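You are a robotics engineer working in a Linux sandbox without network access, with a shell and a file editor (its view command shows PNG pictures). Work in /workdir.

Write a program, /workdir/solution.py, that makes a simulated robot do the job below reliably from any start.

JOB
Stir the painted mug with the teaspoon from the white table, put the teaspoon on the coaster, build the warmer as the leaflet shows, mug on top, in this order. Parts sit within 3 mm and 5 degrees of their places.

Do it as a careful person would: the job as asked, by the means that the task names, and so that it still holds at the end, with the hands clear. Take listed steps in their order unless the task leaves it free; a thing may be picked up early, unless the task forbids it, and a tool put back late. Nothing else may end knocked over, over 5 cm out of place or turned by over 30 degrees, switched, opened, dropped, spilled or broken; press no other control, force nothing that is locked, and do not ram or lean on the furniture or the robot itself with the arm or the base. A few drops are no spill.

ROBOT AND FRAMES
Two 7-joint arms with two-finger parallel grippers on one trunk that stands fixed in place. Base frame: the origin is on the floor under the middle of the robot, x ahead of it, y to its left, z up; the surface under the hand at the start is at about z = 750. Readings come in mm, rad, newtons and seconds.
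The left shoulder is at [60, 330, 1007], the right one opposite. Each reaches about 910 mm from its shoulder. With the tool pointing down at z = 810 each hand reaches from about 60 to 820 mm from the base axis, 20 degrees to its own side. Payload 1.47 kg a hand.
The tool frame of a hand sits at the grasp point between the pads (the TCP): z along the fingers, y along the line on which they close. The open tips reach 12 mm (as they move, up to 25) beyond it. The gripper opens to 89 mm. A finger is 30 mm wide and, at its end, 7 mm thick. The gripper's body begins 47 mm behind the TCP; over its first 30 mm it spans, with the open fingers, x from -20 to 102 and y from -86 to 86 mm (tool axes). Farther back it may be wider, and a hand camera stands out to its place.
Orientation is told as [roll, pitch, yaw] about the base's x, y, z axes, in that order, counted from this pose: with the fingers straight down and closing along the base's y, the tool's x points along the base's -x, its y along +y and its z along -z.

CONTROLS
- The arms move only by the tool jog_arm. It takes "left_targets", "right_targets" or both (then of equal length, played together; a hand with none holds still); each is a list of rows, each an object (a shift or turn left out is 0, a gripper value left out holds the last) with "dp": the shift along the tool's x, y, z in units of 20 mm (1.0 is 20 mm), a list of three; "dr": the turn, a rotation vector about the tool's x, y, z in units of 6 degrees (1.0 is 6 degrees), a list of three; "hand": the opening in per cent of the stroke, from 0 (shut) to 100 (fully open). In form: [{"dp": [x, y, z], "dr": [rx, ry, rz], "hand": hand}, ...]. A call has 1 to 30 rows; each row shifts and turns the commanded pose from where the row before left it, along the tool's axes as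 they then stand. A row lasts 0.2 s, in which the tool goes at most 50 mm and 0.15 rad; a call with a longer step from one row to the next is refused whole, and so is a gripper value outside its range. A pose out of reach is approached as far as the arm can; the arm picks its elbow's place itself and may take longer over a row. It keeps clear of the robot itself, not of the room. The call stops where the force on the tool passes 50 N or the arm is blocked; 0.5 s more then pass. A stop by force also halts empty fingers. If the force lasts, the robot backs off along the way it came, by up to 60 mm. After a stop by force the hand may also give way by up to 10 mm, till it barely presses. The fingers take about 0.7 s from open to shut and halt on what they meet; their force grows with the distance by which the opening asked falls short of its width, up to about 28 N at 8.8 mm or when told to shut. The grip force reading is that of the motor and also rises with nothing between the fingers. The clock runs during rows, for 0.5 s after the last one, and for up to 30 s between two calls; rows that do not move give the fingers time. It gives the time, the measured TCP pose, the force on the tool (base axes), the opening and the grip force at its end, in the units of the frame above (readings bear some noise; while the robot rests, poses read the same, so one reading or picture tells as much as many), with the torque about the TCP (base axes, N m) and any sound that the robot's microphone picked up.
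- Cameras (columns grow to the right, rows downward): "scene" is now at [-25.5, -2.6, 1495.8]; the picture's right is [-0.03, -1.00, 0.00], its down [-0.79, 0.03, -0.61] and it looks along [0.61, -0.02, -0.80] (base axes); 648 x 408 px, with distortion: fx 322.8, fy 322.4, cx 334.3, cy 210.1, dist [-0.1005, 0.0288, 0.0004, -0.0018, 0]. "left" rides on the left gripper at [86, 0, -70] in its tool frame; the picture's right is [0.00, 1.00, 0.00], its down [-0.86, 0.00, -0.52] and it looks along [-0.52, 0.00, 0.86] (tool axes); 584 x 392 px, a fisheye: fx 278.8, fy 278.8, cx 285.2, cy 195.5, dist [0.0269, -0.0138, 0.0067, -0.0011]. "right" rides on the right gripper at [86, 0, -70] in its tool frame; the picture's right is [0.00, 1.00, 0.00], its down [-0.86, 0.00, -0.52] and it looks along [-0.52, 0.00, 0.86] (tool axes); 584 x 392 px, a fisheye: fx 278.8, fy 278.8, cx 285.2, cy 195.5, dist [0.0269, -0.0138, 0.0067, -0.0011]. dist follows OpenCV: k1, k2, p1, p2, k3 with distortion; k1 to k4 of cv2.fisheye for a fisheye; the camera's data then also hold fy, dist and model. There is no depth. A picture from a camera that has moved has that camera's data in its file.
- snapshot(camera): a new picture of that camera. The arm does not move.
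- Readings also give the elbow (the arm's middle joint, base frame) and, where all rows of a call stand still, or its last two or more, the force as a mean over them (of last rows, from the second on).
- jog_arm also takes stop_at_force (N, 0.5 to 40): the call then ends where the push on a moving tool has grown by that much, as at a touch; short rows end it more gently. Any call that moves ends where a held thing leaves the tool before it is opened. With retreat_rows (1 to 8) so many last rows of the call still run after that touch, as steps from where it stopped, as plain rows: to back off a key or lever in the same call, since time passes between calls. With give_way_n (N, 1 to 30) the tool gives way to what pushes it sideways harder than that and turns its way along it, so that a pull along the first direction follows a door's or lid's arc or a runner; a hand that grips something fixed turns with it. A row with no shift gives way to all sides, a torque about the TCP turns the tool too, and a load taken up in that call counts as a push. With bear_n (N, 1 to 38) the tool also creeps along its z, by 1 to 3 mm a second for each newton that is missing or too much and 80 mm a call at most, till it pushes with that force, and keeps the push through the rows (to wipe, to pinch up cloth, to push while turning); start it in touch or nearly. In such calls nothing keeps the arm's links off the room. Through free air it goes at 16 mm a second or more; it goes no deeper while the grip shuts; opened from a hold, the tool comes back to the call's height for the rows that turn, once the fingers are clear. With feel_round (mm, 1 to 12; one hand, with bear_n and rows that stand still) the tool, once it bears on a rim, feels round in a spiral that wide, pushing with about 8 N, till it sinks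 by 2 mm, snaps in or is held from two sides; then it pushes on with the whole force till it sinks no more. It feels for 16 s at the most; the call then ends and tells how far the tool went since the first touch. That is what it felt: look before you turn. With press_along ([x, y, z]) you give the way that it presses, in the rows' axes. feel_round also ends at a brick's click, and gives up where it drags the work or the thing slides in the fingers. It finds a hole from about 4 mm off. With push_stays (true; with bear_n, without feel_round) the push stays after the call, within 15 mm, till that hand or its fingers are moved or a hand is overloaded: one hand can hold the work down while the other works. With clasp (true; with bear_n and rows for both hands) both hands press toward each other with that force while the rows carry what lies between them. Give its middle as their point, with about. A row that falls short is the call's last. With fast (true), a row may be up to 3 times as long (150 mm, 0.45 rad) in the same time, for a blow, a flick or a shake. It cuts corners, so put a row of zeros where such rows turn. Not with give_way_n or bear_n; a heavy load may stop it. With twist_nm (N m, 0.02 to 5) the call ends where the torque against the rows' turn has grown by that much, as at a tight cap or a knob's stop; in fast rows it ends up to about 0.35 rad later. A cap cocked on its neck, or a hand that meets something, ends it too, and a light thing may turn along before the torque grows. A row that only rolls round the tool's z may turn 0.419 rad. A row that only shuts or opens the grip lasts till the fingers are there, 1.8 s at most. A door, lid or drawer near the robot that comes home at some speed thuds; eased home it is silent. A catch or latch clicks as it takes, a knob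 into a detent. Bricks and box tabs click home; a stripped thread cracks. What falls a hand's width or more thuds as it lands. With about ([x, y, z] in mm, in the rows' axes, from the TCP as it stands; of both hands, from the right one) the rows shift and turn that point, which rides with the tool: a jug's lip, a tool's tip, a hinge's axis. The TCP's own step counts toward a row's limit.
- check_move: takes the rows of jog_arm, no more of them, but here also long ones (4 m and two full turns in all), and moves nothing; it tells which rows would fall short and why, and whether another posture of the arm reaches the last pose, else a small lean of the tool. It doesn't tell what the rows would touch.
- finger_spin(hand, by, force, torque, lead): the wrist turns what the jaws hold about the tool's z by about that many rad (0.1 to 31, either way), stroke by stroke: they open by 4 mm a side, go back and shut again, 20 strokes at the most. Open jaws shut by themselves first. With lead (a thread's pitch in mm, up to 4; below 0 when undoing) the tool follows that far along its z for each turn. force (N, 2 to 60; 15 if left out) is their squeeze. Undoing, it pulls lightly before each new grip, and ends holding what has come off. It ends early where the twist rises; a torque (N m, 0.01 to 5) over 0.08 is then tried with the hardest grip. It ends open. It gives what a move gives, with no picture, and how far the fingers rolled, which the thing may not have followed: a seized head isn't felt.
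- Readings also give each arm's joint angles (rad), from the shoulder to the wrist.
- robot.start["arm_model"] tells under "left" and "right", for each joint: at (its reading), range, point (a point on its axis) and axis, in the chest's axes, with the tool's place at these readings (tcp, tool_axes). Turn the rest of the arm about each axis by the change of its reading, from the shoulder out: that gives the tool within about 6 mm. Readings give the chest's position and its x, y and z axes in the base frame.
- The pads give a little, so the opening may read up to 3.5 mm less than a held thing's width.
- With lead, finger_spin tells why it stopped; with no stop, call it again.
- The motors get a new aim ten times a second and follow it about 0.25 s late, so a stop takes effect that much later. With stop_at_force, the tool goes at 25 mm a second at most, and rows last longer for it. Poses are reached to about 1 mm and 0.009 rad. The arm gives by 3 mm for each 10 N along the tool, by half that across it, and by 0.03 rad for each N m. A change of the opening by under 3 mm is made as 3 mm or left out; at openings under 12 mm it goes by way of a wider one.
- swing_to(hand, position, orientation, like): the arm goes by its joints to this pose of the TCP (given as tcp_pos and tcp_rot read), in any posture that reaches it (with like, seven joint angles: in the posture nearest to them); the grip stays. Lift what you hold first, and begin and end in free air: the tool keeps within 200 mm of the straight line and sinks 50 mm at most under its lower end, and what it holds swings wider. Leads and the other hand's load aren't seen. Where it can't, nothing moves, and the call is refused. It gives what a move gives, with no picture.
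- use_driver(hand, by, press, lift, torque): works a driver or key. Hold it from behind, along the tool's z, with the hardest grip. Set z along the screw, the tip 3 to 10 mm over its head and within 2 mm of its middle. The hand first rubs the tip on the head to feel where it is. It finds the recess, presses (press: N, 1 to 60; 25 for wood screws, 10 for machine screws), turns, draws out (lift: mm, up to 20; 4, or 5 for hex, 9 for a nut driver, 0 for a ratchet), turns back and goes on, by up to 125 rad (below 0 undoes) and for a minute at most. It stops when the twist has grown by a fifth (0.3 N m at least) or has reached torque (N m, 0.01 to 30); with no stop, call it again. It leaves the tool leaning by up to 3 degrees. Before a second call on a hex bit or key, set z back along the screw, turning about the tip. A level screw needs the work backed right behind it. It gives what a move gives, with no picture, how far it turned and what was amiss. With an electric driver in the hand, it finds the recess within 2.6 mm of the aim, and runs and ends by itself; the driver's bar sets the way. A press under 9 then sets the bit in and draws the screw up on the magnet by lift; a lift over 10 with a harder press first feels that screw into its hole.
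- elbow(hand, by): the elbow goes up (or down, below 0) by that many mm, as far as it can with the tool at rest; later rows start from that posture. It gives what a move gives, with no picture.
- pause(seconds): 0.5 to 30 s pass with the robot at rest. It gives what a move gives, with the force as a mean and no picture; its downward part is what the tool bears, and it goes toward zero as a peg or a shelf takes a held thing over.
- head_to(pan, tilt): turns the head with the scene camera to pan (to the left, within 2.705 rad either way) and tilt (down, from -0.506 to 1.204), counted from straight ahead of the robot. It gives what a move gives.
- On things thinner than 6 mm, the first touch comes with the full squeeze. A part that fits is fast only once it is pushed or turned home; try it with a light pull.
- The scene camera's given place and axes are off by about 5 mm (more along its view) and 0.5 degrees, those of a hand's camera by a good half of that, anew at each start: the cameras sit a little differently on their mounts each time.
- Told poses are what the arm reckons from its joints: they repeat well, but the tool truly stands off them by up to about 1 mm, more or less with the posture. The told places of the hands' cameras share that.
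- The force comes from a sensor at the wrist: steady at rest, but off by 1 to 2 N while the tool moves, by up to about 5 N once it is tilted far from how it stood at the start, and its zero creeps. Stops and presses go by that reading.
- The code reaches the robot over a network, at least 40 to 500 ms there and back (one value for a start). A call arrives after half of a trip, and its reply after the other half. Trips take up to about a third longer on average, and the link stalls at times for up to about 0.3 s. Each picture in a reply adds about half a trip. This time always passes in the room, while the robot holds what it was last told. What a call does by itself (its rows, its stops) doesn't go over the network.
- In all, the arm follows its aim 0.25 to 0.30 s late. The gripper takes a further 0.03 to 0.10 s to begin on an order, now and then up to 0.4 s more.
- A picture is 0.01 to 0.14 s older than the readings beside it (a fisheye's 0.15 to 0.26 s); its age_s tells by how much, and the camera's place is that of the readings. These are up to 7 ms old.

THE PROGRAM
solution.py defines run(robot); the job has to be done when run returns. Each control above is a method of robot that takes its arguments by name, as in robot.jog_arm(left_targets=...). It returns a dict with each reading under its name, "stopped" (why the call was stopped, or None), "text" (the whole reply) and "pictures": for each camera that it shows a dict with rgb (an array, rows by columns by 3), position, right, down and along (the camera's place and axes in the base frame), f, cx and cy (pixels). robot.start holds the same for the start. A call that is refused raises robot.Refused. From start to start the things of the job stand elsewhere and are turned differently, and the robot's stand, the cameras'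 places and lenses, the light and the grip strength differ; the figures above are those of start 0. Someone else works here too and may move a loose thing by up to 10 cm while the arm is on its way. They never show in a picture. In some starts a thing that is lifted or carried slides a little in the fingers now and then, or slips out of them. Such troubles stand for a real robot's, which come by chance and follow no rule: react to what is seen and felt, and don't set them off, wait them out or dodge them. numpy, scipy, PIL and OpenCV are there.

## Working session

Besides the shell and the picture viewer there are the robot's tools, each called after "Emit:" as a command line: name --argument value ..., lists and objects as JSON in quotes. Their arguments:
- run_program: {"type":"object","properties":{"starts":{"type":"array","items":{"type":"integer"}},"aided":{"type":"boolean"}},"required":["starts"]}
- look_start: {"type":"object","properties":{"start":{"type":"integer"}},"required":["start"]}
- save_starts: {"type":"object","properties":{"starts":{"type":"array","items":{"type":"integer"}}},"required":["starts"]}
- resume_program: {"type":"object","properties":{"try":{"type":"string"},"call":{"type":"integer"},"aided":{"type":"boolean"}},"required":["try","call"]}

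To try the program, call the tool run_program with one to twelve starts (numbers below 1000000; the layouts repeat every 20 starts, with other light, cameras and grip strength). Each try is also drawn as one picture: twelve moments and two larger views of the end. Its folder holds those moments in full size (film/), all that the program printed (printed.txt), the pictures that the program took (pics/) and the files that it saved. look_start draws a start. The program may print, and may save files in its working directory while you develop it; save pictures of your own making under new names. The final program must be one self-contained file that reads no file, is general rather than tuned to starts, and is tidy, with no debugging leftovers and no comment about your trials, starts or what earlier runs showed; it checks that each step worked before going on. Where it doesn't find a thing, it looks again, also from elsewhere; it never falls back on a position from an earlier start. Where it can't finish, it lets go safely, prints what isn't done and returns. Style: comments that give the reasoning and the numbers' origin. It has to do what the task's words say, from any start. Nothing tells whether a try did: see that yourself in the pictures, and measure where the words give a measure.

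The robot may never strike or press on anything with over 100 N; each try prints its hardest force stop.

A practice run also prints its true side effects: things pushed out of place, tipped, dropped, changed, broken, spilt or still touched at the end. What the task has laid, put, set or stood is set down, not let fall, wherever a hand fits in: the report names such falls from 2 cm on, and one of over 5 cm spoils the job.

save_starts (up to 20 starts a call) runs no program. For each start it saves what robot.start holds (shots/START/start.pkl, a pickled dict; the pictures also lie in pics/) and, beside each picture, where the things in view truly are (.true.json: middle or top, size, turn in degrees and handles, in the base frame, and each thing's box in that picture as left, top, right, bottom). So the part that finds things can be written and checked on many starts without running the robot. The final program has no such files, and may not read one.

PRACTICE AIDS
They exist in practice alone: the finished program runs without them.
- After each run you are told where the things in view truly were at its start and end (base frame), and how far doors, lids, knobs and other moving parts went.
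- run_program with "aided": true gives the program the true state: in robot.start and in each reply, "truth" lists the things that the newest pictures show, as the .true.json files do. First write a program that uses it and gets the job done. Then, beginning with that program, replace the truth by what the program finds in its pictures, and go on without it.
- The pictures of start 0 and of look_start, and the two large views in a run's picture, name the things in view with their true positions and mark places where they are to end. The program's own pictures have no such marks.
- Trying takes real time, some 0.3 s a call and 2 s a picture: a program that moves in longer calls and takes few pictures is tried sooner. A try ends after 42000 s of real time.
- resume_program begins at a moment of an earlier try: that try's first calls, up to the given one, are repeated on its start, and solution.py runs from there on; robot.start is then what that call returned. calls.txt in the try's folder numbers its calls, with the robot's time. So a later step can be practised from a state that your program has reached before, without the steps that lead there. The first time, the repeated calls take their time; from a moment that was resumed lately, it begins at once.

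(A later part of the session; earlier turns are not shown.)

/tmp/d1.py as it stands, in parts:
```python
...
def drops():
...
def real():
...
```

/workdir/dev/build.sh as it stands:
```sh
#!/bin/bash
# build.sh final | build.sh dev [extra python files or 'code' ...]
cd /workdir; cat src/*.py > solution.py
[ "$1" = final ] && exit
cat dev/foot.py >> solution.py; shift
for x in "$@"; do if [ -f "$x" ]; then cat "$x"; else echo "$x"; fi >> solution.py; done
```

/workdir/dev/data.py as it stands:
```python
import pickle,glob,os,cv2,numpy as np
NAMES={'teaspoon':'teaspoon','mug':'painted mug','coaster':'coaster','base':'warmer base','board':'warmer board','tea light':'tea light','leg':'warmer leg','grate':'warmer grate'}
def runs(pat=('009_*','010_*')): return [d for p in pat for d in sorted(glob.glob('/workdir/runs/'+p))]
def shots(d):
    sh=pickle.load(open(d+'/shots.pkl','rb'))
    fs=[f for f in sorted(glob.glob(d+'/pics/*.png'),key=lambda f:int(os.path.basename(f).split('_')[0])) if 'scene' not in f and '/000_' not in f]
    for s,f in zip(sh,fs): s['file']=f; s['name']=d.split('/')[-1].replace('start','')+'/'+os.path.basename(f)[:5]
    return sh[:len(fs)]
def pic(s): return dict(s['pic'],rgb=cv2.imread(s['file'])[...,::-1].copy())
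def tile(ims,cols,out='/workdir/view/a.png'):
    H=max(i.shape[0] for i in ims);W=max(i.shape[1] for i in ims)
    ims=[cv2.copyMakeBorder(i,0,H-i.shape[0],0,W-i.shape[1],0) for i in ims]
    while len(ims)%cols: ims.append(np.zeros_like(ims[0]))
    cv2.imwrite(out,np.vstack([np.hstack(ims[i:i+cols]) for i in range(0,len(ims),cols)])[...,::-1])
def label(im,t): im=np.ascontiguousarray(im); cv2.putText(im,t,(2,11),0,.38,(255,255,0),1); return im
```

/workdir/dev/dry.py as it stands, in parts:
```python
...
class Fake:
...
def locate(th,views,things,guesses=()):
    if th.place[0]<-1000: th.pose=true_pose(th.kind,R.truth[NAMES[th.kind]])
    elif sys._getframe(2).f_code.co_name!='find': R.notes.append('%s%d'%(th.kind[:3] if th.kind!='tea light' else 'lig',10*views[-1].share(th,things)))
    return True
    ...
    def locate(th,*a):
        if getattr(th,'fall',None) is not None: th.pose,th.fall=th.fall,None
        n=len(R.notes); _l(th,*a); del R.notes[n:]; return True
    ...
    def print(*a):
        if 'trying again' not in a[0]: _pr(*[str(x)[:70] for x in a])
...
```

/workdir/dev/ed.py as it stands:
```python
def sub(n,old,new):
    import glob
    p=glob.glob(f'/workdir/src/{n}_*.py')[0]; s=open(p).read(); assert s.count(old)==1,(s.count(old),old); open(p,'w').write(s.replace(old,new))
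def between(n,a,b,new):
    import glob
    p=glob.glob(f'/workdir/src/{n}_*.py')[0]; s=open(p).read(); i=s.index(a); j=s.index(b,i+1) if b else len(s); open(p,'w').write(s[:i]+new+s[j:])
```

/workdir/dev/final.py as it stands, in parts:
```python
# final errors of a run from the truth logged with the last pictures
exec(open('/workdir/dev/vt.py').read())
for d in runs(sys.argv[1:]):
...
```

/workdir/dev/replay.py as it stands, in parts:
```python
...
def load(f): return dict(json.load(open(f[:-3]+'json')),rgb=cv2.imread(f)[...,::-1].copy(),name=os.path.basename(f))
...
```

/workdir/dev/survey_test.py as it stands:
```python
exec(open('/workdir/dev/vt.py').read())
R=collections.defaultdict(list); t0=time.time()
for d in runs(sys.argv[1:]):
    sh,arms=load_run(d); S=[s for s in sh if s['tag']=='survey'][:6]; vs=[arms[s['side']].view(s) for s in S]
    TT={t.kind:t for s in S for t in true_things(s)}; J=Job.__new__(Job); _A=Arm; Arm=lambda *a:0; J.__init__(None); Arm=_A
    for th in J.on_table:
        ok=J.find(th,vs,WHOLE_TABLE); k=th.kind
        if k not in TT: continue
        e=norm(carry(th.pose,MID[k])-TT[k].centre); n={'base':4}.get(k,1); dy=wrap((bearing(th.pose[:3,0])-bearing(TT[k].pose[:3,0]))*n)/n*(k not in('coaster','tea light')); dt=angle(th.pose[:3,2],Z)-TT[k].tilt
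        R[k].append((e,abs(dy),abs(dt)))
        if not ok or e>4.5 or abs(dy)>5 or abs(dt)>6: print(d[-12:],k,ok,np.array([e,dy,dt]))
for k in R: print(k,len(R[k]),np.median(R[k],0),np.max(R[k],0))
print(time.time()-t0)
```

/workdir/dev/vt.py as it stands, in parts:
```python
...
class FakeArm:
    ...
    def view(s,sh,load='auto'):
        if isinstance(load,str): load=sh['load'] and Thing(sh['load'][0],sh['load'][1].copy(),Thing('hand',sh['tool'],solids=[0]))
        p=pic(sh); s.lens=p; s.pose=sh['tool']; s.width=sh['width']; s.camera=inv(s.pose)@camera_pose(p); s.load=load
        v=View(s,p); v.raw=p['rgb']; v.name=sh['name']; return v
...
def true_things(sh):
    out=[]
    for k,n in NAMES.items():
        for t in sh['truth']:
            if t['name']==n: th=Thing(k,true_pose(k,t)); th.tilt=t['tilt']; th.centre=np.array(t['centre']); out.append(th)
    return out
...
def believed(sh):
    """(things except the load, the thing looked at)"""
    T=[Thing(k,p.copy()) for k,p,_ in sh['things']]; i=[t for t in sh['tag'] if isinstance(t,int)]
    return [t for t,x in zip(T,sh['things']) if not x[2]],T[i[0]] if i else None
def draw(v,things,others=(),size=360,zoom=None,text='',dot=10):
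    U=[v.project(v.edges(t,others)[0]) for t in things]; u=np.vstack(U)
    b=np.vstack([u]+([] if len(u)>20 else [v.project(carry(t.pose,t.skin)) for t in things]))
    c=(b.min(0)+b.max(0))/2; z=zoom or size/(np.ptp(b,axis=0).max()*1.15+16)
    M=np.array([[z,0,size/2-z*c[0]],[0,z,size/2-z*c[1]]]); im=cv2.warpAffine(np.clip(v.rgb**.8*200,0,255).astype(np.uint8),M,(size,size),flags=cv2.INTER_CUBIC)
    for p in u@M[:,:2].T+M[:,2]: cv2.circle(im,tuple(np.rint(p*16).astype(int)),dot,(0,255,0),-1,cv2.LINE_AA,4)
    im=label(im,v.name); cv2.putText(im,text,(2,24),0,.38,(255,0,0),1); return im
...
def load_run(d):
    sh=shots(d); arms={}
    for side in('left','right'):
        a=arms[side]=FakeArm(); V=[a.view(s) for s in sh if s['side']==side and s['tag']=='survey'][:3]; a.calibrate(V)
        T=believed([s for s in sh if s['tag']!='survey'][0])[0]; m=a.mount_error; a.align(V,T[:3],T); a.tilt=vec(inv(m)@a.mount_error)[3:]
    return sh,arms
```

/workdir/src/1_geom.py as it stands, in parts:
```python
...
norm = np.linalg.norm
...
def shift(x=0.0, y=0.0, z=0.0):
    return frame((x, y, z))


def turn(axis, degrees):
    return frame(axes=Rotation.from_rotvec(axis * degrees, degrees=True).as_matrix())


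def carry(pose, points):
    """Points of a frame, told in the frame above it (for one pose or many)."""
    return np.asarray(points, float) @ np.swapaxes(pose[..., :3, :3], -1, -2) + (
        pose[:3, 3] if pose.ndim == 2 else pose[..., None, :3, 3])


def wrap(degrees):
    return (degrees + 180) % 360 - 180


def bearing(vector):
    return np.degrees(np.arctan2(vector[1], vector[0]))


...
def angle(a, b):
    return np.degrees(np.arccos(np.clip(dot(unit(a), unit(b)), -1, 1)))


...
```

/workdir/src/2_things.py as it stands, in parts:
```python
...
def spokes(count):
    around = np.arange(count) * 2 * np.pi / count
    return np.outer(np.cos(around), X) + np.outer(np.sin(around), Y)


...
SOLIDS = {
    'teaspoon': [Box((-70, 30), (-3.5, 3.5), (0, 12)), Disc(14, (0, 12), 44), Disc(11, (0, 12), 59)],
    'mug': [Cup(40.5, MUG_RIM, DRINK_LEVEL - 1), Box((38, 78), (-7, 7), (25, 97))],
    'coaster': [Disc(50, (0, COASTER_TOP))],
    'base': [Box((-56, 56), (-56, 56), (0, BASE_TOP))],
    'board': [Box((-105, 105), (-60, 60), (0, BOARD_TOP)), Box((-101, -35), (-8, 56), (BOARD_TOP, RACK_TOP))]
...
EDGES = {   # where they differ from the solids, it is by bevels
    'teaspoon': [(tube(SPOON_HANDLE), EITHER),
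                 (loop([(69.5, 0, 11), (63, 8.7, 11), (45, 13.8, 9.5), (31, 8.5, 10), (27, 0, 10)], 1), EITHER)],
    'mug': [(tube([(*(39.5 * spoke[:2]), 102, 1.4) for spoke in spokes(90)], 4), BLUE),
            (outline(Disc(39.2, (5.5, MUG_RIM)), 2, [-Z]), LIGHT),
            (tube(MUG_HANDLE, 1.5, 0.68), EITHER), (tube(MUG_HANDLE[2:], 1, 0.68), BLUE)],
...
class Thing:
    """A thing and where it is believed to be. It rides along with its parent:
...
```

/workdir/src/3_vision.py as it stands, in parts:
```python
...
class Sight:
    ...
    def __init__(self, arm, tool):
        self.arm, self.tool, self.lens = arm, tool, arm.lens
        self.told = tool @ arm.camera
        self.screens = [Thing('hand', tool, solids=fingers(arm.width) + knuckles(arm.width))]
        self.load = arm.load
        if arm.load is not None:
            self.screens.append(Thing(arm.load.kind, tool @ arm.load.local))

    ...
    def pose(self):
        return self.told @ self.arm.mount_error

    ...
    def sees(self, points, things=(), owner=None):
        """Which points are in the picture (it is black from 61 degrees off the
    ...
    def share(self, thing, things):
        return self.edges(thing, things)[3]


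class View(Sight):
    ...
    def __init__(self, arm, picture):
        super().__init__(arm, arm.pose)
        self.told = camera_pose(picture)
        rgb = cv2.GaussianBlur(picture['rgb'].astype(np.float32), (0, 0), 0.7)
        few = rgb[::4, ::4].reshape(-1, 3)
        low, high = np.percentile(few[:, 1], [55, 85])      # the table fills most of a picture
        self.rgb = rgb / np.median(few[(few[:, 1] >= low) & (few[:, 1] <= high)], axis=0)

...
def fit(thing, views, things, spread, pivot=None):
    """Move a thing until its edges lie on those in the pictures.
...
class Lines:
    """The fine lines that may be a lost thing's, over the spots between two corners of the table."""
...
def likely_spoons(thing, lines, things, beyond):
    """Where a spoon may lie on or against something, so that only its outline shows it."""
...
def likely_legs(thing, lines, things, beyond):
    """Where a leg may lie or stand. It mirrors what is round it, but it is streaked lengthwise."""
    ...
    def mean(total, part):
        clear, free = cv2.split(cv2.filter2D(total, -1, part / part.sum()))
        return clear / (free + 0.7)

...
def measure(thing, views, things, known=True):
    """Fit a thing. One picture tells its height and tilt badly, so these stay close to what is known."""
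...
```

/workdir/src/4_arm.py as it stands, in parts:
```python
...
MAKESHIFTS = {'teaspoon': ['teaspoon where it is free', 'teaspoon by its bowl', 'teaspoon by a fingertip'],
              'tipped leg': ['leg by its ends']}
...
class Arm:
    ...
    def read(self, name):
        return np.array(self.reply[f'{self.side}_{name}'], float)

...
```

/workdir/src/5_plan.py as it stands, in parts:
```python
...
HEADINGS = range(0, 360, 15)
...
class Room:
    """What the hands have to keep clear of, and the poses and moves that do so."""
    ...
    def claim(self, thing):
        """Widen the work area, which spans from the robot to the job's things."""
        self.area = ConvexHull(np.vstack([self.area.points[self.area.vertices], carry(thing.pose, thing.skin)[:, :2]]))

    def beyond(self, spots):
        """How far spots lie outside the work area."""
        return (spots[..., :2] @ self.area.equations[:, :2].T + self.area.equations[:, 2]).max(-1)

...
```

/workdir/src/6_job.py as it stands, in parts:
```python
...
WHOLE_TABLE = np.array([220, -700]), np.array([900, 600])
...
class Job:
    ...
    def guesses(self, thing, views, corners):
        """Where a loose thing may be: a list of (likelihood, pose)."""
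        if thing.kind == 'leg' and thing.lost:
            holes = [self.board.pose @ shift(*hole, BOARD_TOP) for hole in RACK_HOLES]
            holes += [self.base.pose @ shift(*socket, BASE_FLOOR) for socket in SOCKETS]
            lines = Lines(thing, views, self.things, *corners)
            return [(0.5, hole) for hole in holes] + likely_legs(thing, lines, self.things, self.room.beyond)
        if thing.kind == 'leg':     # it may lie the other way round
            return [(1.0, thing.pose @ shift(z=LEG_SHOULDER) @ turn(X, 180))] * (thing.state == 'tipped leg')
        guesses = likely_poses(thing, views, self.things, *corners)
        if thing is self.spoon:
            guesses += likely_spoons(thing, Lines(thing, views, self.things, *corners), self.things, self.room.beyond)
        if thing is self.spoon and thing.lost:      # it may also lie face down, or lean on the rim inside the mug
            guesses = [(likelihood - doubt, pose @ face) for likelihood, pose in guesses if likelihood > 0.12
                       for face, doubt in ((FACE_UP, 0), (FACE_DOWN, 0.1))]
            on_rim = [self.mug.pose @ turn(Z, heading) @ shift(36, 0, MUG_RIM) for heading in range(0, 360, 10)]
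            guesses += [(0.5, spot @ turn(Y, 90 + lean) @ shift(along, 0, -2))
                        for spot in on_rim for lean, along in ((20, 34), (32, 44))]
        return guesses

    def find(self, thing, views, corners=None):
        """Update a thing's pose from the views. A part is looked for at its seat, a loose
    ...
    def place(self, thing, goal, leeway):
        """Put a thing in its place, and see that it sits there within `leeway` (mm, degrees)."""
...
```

```bash
cd /workdir && grep -m6 "^LOC mug" runs/021_start136/log.txt | cut -c1-170; cat dev/vt.py | head -60; cat > /tmp/l1.py <<'E'
exec(open('/tmp/d1.py').read())
for th,things,views,t in [d for d in drops() if d[0].kind=='leg']+real():
    r=Room(things,[])
    for o in things:
        if o is not th and o.place[2]>0 and o.place[0]>0: r.claim(o)
    th.lost=True; c=(th.place[:2]-220,th.place[:2]+220)
    G=likely_legs(th,Lines(th,views,things,*c),things,r.beyond); ok=locate(th,views,things,G)
    print(views[0].name,ok,len(G),'err %.1f'%norm(carry(th.pose,35*Z)-t['centre']),'tilt',t['tilt'],'beyond %.0f'%r.beyond(np.array(t['centre'],float)),flush=True)
E
(OMP_NUM_THREADS=1 timeout 570 python3 dev/survey_test.py '022_*' '024_*' > /tmp/sv2.txt 2>&1 &); OMP_NUM_THREADS=1 timeout 550 python3 /tmp/l1.py
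```

```text
LOC mug 6 views 24 guesses first 0.00 best 0.53 share 0.00 [532.8 347.6 750.9] moved 1862.9 35.0 err [1.  0.2 1.4] tilt 0/0 dyaw 1.0 5.6s
LOC mug 1 views 24 guesses first 0.72 best 0.72 share 1.00 [533.2 349.4 751.3] moved 1.9 0.2 err [1.3 2.  1.8] tilt 0/0 dyaw 1.2 0.5s
LOC mug 1 views 24 guesses first 0.71 best 0.71 share 1.00 [533.  349.4 751.5] moved 0.3 0.1 err [1.1 2.1 2. ] tilt 0/0 dyaw 1.3 0.5s
LOC mug 1 views 24 guesses first 0.86 best 0.87 share 1.00 [531.4 348.7 750.7] moved 1.9 0.9 err [-0.3  1.2  1.2] tilt 0/0 dyaw 0.4 0.5s
LOC mug 1 views 0 guesses first 0.87 best 0.87 share 1.00 [531.4 348.8 750.2] moved 0.5 0.1 err [-0.4  1.3  0.7] tilt 0/0 dyaw 0.5 0.0s
LOC mug 1 views 0 guesses first 0.84 best 0.84 share 1.00 [601.6 -98.5 819. ] moved 1.1 1.1 err [-1.  -2.   0.5] tilt 0/0 dyaw -0.6 0.0s
# offline vision test helpers (exec it)
import sys,time,glob; sys.path.insert(0,'/workdir/dev')
from data import *
for _f in sorted(glob.glob('/workdir/src/*.py')): exec(compile(open(_f).read(),_f,'exec'))
np.set_printoptions(precision=2,suppress=True,linewidth=200)
MID={'teaspoon':(0,0,7),'mug':(18.1,0,51.5),'coaster':(0,0,3),'base':(0,0,9),'board':(0,0,12),'tea light':(0,0,11),'leg':(0,0,35),'grate':(0,0,9)}
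class FakeArm:
    def __init__(s): s.mount_error=np.eye(4); s.load=None
    calibrate=Arm.calibrate; align=Arm.align
    def view(s,sh,load='auto'):
        if isinstance(load,str): load=sh['load'] and Thing(sh['load'][0],sh['load'][1].copy(),Thing('hand',sh['tool'],solids=[0]))
        p=pic(sh); s.lens=p; s.pose=sh['tool']; s.width=sh['width']; s.camera=inv(s.pose)@camera_pose(p); s.load=load
        v=View(s,p); v.raw=p['rgb']; v.name=sh['name']; return v
def true_pose(kind,t):
    c=np.array(t['centre']);yaw=t['yaw']+(90 if kind in('grate','board') else 0)
    return frame(c)@turn(Z,yaw)@frame(-np.array(MID[kind]))
def true_things(sh):
    out=[]
    for k,n in NAMES.items():
        for t in sh['truth']:
            if t['name']==n: th=Thing(k,true_pose(k,t)); th.tilt=t['tilt']; th.centre=np.array(t['centre']); out.append(th)
    return out
def truth_of(sh,th):
    c=[t for t in true_things(sh) if t.kind==th.kind]
    return min(c,key=lambda t:norm(t.centre-carry(th.pose,MID[th.kind]))) if c else None
def believed(sh):
    """(things except the load, the thing looked at)"""
    T=[Thing(k,p.copy()) for k,p,_ in sh['things']]; i=[t for t in sh['tag'] if isinstance(t,int)]
    return [t for t,x in zip(T,sh['things']) if not x[2]],T[i[0]] if i else None
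def draw(v,things,others=(),size=360,zoom=None,text='',dot=10):
    U=[v.project(v.edges(t,others)[0]) for t in things]; u=np.vstack(U)
    b=np.vstack([u]+([] if len(u)>20 else [v.project(carry(t.pose,t.skin)) for t in things]))
    c=(b.min(0)+b.max(0))/2; z=zoom or size/(np.ptp(b,axis=0).max()*1.15+16)
    M=np.array([[z,0,size/2-z*c[0]],[0,z,size/2-z*c[1]]]); im=cv2.warpAffine(np.clip(v.rgb**.8*200,0,255).astype(np.uint8),M,(size,size),flags=cv2.INTER_CUBIC)
    for p in u@M[:,:2].T+M[:,2]: cv2.circle(im,tuple(np.rint(p*16).astype(int)),dot,(0,255,0),-1,cv2.LINE_AA,4)
    im=label(im,v.name); cv2.putText(im,text,(2,24),0,.38,(255,0,0),1); return im
def vec(P): return np.r_[P[:3,3],Rotation.from_matrix(P[:3,:3]).as_rotvec(degrees=True)]
def load_run(d):
    sh=shots(d); arms={}
    for side in('left','right'):
        a=arms[side]=FakeArm(); V=[a.view(s) for s in sh if s['side']==side and s['tag']=='survey'][:3]; a.calibrate(V)
        T=believed([s for s in sh if s['tag']!='survey'][0])[0]; m=a.mount_error; a.align(V,T[:3],T); a.tilt=vec(inv(m)@a.mount_error)[3:]
    return sh,arms
017_110/141_r True 5 err 3.1 tilt 90 beyond -69
017_110/187_r True 5 err 5.4 tilt 111 beyond -66
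017_111/159_l True 1 err 17.4 tilt 0 beyond -166
017_111/190_l False 4 err 56.0 tilt 98 beyond -188
017_111/220_l True 3 err 0.9 tilt 90 beyond -138
017_111/251_l True 5 err 275.4 tilt 0 beyond -115
017_115/127_l False 5 err 27.3 tilt 0 beyond -178
017_115/156_l False 7 err 236.6 tilt 90 beyond -404
017_115/189_l False 5 err 33.0 tilt 0 beyond -149
017_115/219_l False 4 err 16.4 tilt 0 beyond -124
017_116/126_l True 5 err 0.6 tilt 90 beyond -140
017_116/161_r False 8 err 43.1 tilt 0 beyond -159
017_116/192_l True 9 err 3.6 tilt 90 beyond -174
017_116/222_l True 9 err 3.7 tilt 90 beyond -222
017_117/122_r True 7 err 1.6 tilt 90 beyond -125
017_117/153_r False 7 err 70.3 tilt 90 beyond -137
017_117/186_l True 9 err 82.4 tilt 90 beyond -139
017_117/215_l True 9 err 147.9 tilt 90 beyond -62
017_118/133_l False 3 err 33.1 tilt 0 beyond -178
017_118/162_l True 9 err 4.4 tilt 90 beyond -177
017_118/192_l False 6 err 15.3 tilt 0 beyond -148
017_118/222_l True 4 err 1.3 tilt 90 beyond -147
016_104/227_r True 5 err 1.0 tilt 0 beyond -157
016_114/310_l True 3 err 0.8 tilt 90 beyond -176
```

```bash
cd /workdir && cat > /tmp/l2.py <<'E'
exec(open('/workdir/dev/vt.py').read())
d='/workdir/runs/021_start136'
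sh,arms=load_run(d); S=[s for s in sh if s['tag']=='survey'][:6]; vs=[copy.copy(arms[s['side']]).view(s) for s in S]
TT={t.kind:t for s in S for t in true_things(s)}; J=Job.__new__(Job); _A=Arm; Arm=lambda *a:0; J.__init__(None); Arm=_A
dy=lambda th:wrap(bearing(th.pose[:3,0])-bearing(TT['mug'].pose[:3,0]))
th=J.mug
G=J.guesses(th,vs,WHOLE_TABLE); R=[]
for l,g in G:
    th.pose=g; s=measure(th,vs,J.things,False); seen=max(v.share(th,J.things) for v in vs); R.append((round((s-.25)*seen+l/2,3),round(s,3),round(seen,2),round(dy(th))))
print(sorted(R)[::-1][:8], [r for r in R if abs(r[3])<4])
th.pose=shift(-5000)
for t in J.on_table: J.find(t,vs,WHOLE_TABLE)
print('survey',dy(th)); locate(th,vs,J.things); print('again',dy(th))
for s in sh:
    if s['tag']!='survey' and 0 in s['tag'] and 'inspect' in s['tag'] and ('stir' in s['tag'] or 'take' in s['tag']):
        v=copy.copy(arms[s['side']]).view(s); g=J.guesses(th,[v],(th.place[:2]-220,th.place[:2]+220)); J.find(th,[v]); print(s['name'],s['tag'],round(dy(th),1),'l',round(g[0][0],2))
E
OMP_NUM_THREADS=1 timeout 500 python3 /tmp/l2.py; diff <(sed -n '/^def likely_legs/,/^def measure/p' old/src_023/3_vision.py) <(sed -n '/^def likely_legs/,/^def measure/p' src/3_vision.py); cat /tmp/sv2.txt
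```

```text
[(np.float64(0.657), np.float64(0.638), np.float64(1.0), 35), (np.float64(0.646), np.float64(0.627), np.float64(1.0), 0), (np.float64(0.642), np.float64(0.623), np.float64(1.0), 23), (np.float64(0.638), np.float64(0.619), np.float64(1.0), 58), (np.float64(0.635), np.float64(0.616), np.float64(1.0), 67), (np.float64(0.632), np.float64(0.614), np.float64(1.0), 76), (np.float64(0.632), np.float64(0.613), np.float64(1.0), 14), (np.float64(0.617), np.float64(0.598), np.float64(1.0), 88)] [(np.float64(0.646), np.float64(0.627), np.float64(1.0), 0)]
survey 35.078352292847256
again 34.79198853670664
021_136/065_r ['inspect', 0, 'bring', 'stir'] 32.8 l 0.63
021_136/081_r ['inspect', 0, 'stir'] 33.7 l 0.87
021_136/375_l ['inspect', 0, 'take', 'place'] 33.7 l 0.67
1c1
< def likely_legs(thing, views, things, low, high, beyond):
---
> def likely_legs(thing, lines, things, beyond):
3,16c3,4
<     others = [other for other in things if other is not thing]
<     spots = np.append(low, TABLE) + CELL * grid(*np.ceil(np.subtract(high, low) / CELL).astype(int))
<     spots[..., 2] = ground(spots, others)
<     pictures = [streaks(view, others) for view in views]
< 
<     def lines(height, way=None):
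<         """For each view and spot: how clear the lines along a way (or any) are, and how free the view."""
<         for view, picture in zip(views, pictures):
<             pixels = view.project(spots + height * Z)
<             clear, cosine, sine, free = cv2.split(cv2.remap(picture, pixels.astype(np.float32), None, cv2.INTER_LINEAR))
<             if way is not None:
<                 twice = 2 * np.angle((view.project(spots + height * Z + way) - pixels) @ (1, 1j))
<                 clear = cosine * np.cos(twice) + sine * np.sin(twice)
<             yield np.dstack([clear, free])
---
>     spots = lines.spots
>     spots[..., 2] = ground(spots, things)
28,29c16,17
<     radius, top = norm(offsets, axis=2), sum(lines(LEG_SHOULDER))
<     body = sum(sum(lines(height, Z)) for height in range(15, 60, 10)) / 5
---
>     radius, top = norm(offsets, axis=2), lines(LEG_SHOULDER)
>     body = sum(lines(height, Z) for height in range(15, 60, 10)) / 5
36c24
<         body = sum(lines(7, heading[:3, 0]))
---
>         body = lines(7, heading[:3, 0])
```

```bash
cd /workdir; cat > /tmp/l3.py <<'E'
exec(open('/workdir/dev/vt.py').read())
d='/workdir/runs/021_start136'
sh,arms=load_run(d); S=[s for s in sh if s['tag']=='survey'][:6]
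S+=[s for s in sh if s['tag']!='survey' and 0 in s['tag'] and 'inspect' in s['tag']][:3]
vs=[copy.copy(arms[s['side']]).view(s) for s in S]
m={t.kind:t for s in S[:6] for t in true_things(s)}['mug']
ims=[]
for v in vs:
    if v.share(m,[])>0.1: ims.append(draw(v,[m],[],size=300,dot=8))
tile(ims,4)
E
OMP_NUM_THREADS=1 python3 /tmp/l3.py; grep -n "def tile" -A6 dev/data.py; cat /tmp/sv2.txt
```

```text
10:def tile(ims,cols,out='/workdir/view/a.png'):
11-    H=max(i.shape[0] for i in ims);W=max(i.shape[1] for i in ims)
12-    ims=[cv2.copyMakeBorder(i,0,H-i.shape[0],0,W-i.shape[1],0) for i in ims]
13-    while len(ims)%cols: ims.append(np.zeros_like(ims[0]))
14-    cv2.imwrite(out,np.vstack([np.hstack(ims[i:i+cols]) for i in range(0,len(ims),cols)])[...,::-1])
15-def label(im,t): im=np.ascontiguousarray(im); cv2.putText(im,t,(2,11),0,.38,(255,255,0),1); return im
```

View /workdir/view/a.png

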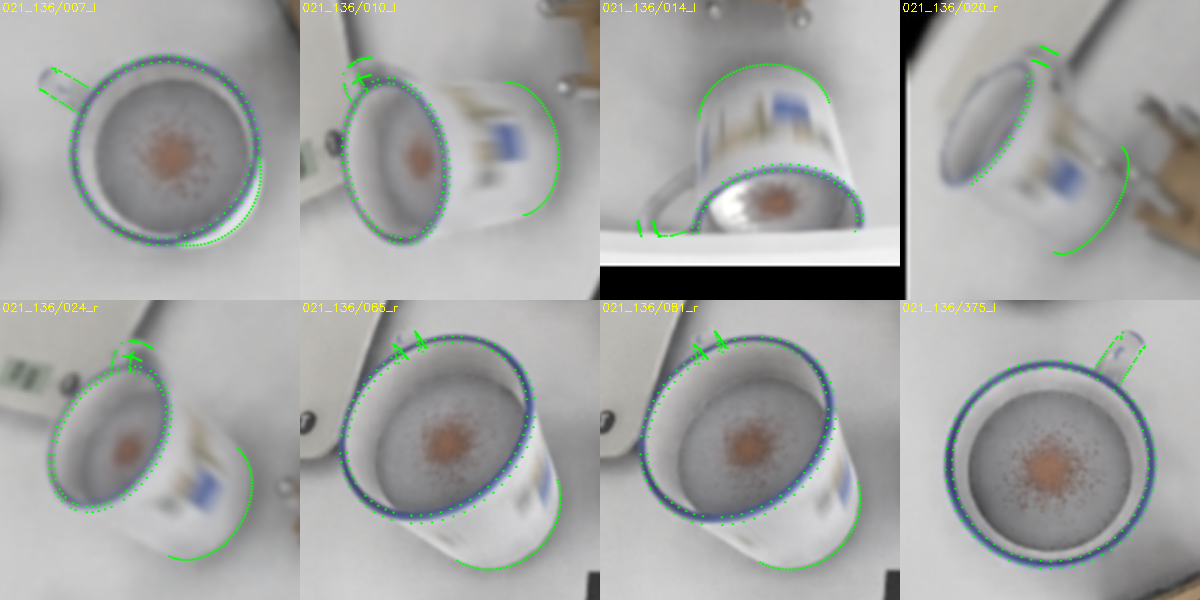

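```bash
cd /workdir && cat /tmp/sv2.txt; cat > /tmp/l4.py <<'E'
exec(open('/workdir/dev/vt.py').read())
import pickle
out=[]
for d in runs(sys.argv[2:]):
    sh,arms=load_run(d); V=lambda s:copy.copy(arms[s['side']]).view(s)
    S=[s for s in sh if s['tag']=='survey'][:6]; first=[s for s in sh if s['tag']!='survey'][0]
    cases=[('survey',S,first)]
    for s in sh:
        if s['tag']!='survey' and s['tag'][:2]==['inspect',0]:
            cases.append(('stir' if 'stir' in s['tag'] else 'take' if 'take' in s['tag'] else 'after',[s],s))
    for name,ss,b in cases:
        m=[t for s in ss for t in true_things(s) if t.kind=='mug']
        if not m: continue
        things=[t for t in believed(b)[0] if t.kind!='mug']; vs=[V(s) for s in ss]; th=Thing('mug',m[0].pose); things.append(th)
        fit(th,vs,things,(3,3,1,0,0,0)); P=th.pose; R=[]
        for tw in range(0,360,15):
            th.usual_edges=EDGES['mug']; th.pose=P@turn(Z,tw); s=fit(th,vs,things,(3,3,1,0,0,5),th.pose@shift(z=102)); seen=max(v.share(th,things) for v in vs); y=wrap(bearing(th.pose[:3,0])-bearing(P[:3,0]))
            th.usual_edges=EDGES['mug'][2:]; th.pose=P@turn(Z,tw); s2=fit(th,vs,things,(0,0,0,0,0,5)); seen2=max(v.share(th,things) for v in vs); y2=wrap(bearing(th.pose[:3,0])-bearing(P[:3,0]))
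            R.append((s,seen,y,s2,seen2,y2))
        ring=carry(P,64*spokes(24)+88*Z)
        out.append((name,vs[0].name,np.array(R),max(v.sees(ring,[Thing('x',P,solids=SOLIDS['mug'][:1])]).mean() for v in vs),angle(vs[0].pose[:3,3]-carry(P,102*Z),Z)))
    pickle.dump(out,open(sys.argv[1],'wb'))
E
export OMP_NUM_THREADS=1; pkill -f survey_test; (python3 /tmp/l4.py /tmp/hd1.pkl '021_*' '024_*' > /tmp/hd1.txt 2>&1 &); timeout 570 python3 /tmp/l4.py /tmp/hd2.pkl '022_*' '020_*'; cat /tmp/hd1.txt
```

```text
mug 20 [1.17 0.31 0.  ] [2.25 1.48 0.  ]
base 20 [0.97 0.13 0.  ] [2.19 0.58 0.  ]
coaster 20 [1.15 0.   0.  ] [2.19 0.   0.  ]
board 20 [0.96 0.15 0.  ] [1.91 0.78 0.  ]
tea light 20 [1.11 0.   0.  ] [2.45 0.   3.53]
teaspoon 20 [1.28 0.71 0.19] [2.59 1.15 1.07]
543.7964282035828
```

```bash
cd /workdir; pgrep -af l4.py; cat > /tmp/l5.py <<'E'
import pickle,numpy as np,collections
D=pickle.load(open('/tmp/hd1.pkl','rb'))+pickle.load(open('/tmp/hd2.pkl','rb'))
V={'whole':lambda R:((R[:,0]-.25)*R[:,1],R[:,2]),'handle*seen':lambda R:((R[:,3]-.1)*R[:,4],R[:,5]),'handle':lambda R:(R[:,3],R[:,5])}
for kind in('survey','stir','take','after'):
    for vn,f in V.items():
        M=[]
        for name,nm,R,ring,ang in D:
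            if name!=kind: continue
            m,y=f(R); ok=abs(y)<5
            M.append(((m[ok].max() if ok.any() else 0)-m[~ok].max(),nm,ring,ang))
        M.sort(); print(kind,vn,len(M),'wrong',sum(m[0]<0 for m in M),'median %.3f'%np.median([m[0] for m in M]),' '.join('%s:%.3f/r%.1f/a%.0f'%(m[1][4:],m[0],m[2],m[3]) for m in M[:4]))
    print('  ring',np.percentile([d[3] for d in D if d[0]==kind],[0,10,50]).round(2),'angle',np.percentile([d[4] for d in D if d[0]==kind],[50,90,100]).round())
E
python3 /tmp/l5.py
```

```text
survey whole 40 wrong 1 median 0.078 136/007_l:-0.013/r1.0/a12 123/007_l:0.005/r1.0/a44 143/007_l:0.027/r1.0/a44 121/007_l:0.035/r1.0/a31
survey handle*seen 40 wrong 1 median 0.083 136/007_l:-0.012/r1.0/a12 123/007_l:0.022/r1.0/a44 143/007_l:0.027/r1.0/a44 121/007_l:0.031/r1.0/a31
survey handle 40 wrong 1 median 0.083 136/007_l:-0.012/r1.0/a12 123/007_l:0.022/r1.0/a44 143/007_l:0.027/r1.0/a44 121/007_l:0.031/r1.0/a31
  ring [1. 1. 1.] angle [44. 50. 52.]
stir whole 82 wrong 7 median 0.041 141/118_r:-0.058/r1.0/a29 141/134_r:-0.041/r1.0/a29 141/111_r:-0.034/r1.0/a29 141/095_r:-0.028/r1.0/a29
stir handle*seen 82 wrong 10 median 0.039 141/118_r:-0.058/r1.0/a29 141/134_r:-0.043/r1.0/a29 141/111_r:-0.036/r1.0/a29 141/095_r:-0.030/r1.0/a29
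stir handle 82 wrong 43 median -0.004 131/052_r:-0.157/r0.8/a24 135/114_r:-0.145/r0.8/a29 131/073_r:-0.144/r0.8/a24 135/099_r:-0.142/r0.8/a29
  ring [0.79 0.92 1.  ] angle [29. 36. 39.]
take whole 66 wrong 1 median 0.097 126/480_r:-0.017/r1.0/a16 125/737_r:0.027/r1.0/a31 124/593_r:0.047/r1.0/a5 124/626_r:0.048/r1.0/a5
take handle*seen 66 wrong 1 median 0.104 126/480_r:-0.001/r1.0/a16 125/737_r:0.027/r1.0/a31 124/593_r:0.045/r1.0/a5 142/339_l:0.050/r1.0/a4
take handle 66 wrong 1 median 0.104 126/480_r:-0.001/r1.0/a16 125/737_r:0.027/r1.0/a31 124/593_r:0.045/r1.0/a5 142/339_l:0.050/r1.0/a4
  ring [1. 1. 1.] angle [16. 17. 31.]
after whole 81 wrong 19 median 0.080 119/797_r:-0.073/r1.0/a48 119/770_r:-0.073/r1.0/a48 119/705_r:-0.071/r1.0/a47 119/897_r:-0.040/r1.0/a48
after handle*seen 81 wrong 21 median 0.088 119/705_r:-0.074/r1.0/a47 119/797_r:-0.073/r1.0/a48 119/770_r:-0.066/r1.0/a48 119/738_r:-0.032/r1.0/a48
after handle 81 wrong 21 median 0.088 119/705_r:-0.074/r1.0/a47 119/797_r:-0.073/r1.0/a48 119/770_r:-0.066/r1.0/a48 119/738_r:-0.032/r1.0/a48
  ring [0.88 0.92 1.  ] angle [16. 48. 49.]
```

```bash
cd /workdir && python3 - <<'E'
exec(open('dev/ed.py').read())
sub(6,"""        if thing is self.spoon:
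            guesses += likely_spoons(""","""        if thing is self.mug and views[-1].load is None:
            # Its pale handle may have been mistaken from afar; an empty hand sees it from right above.
            guesses += [(0.95, thing.pose @ turn(Z, heading)) for heading in HEADINGS if not thing.lost]
        if thing is self.spoon:
            guesses += likely_spoons(""")
E
export OMP_NUM_THREADS=1; (timeout 500 python3 dev/replay.py 023_start151 11 8 > /tmp/rp.txt 2>&1 &); timeout 500 python3 /tmp/l2.py | tail -5; sleep 100; cat /tmp/rp.txt | tail -5 | cut -c1-200; grep -v "^   \." /tmp/log.txt | tail -12 | cut -c1-170
```

```text
survey 35.078352292847256
again 34.79198853670664
021_136/065_r ['inspect', 0, 'bring', 'stir'] 32.8 l 0.63
021_136/081_r ['inspect', 0, 'stir'] 33.7 l 0.87
021_136/375_l ['inspect', 0, 'take', 'place'] 0.3 l 0.67
the fingers missed the teaspoon; trying again
LOC teaspoon 6 views 0 guesses first 0.70 best 0.70 share 1.00 [ 640.1 -105.5  750.1] moved 3.0 0.3  0.1s
PLAN teaspoon mug right 182 0 0.0s
FILE 031_right.png
LOC teaspoon 1 views 12 guesses first 0.68 best 0.69 share 1.00 [ 638.8 -106.6  750.3] moved 1.7 1.2  0.3s
FILE 036_right.png
LOC teaspoon 1 views 0 guesses first 0.62 best 0.62 share 1.00 [ 638.7 -106.2  750.1] moved 0.5 0.6  0.0s
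PRINT the fingers missed the teaspoon; trying again
FILE 056_right.png
FILE 060_right.png
FILE 065_right.png
LOC teaspoon 3 views 80 guesses first 0.08 best 0.74 share 1.00 [621.3 -70.4 761.6] moved 41.7 30.2  2.6s
PLAN teaspoon where it is free table right 152 0 1.9s
```

```bash
cd /workdir && cat > dev/forcehold.py <<'E'
# practice only: make the rarer holds come first after some of the drops
_drop0=_drop
def _drop(s):
    _drop0(s); s.missed[:]=(['teaspoon']+MAKESHIFTS['teaspoon'])[:{1:2,2:3}.get(_K[0]%4,0)]
E
dev/build.sh dev dev/spoondrops.py dev/forcehold.py && python3 -c "import ast;ast.parse(open('solution.py').read())"
```

```text
(no output)
```

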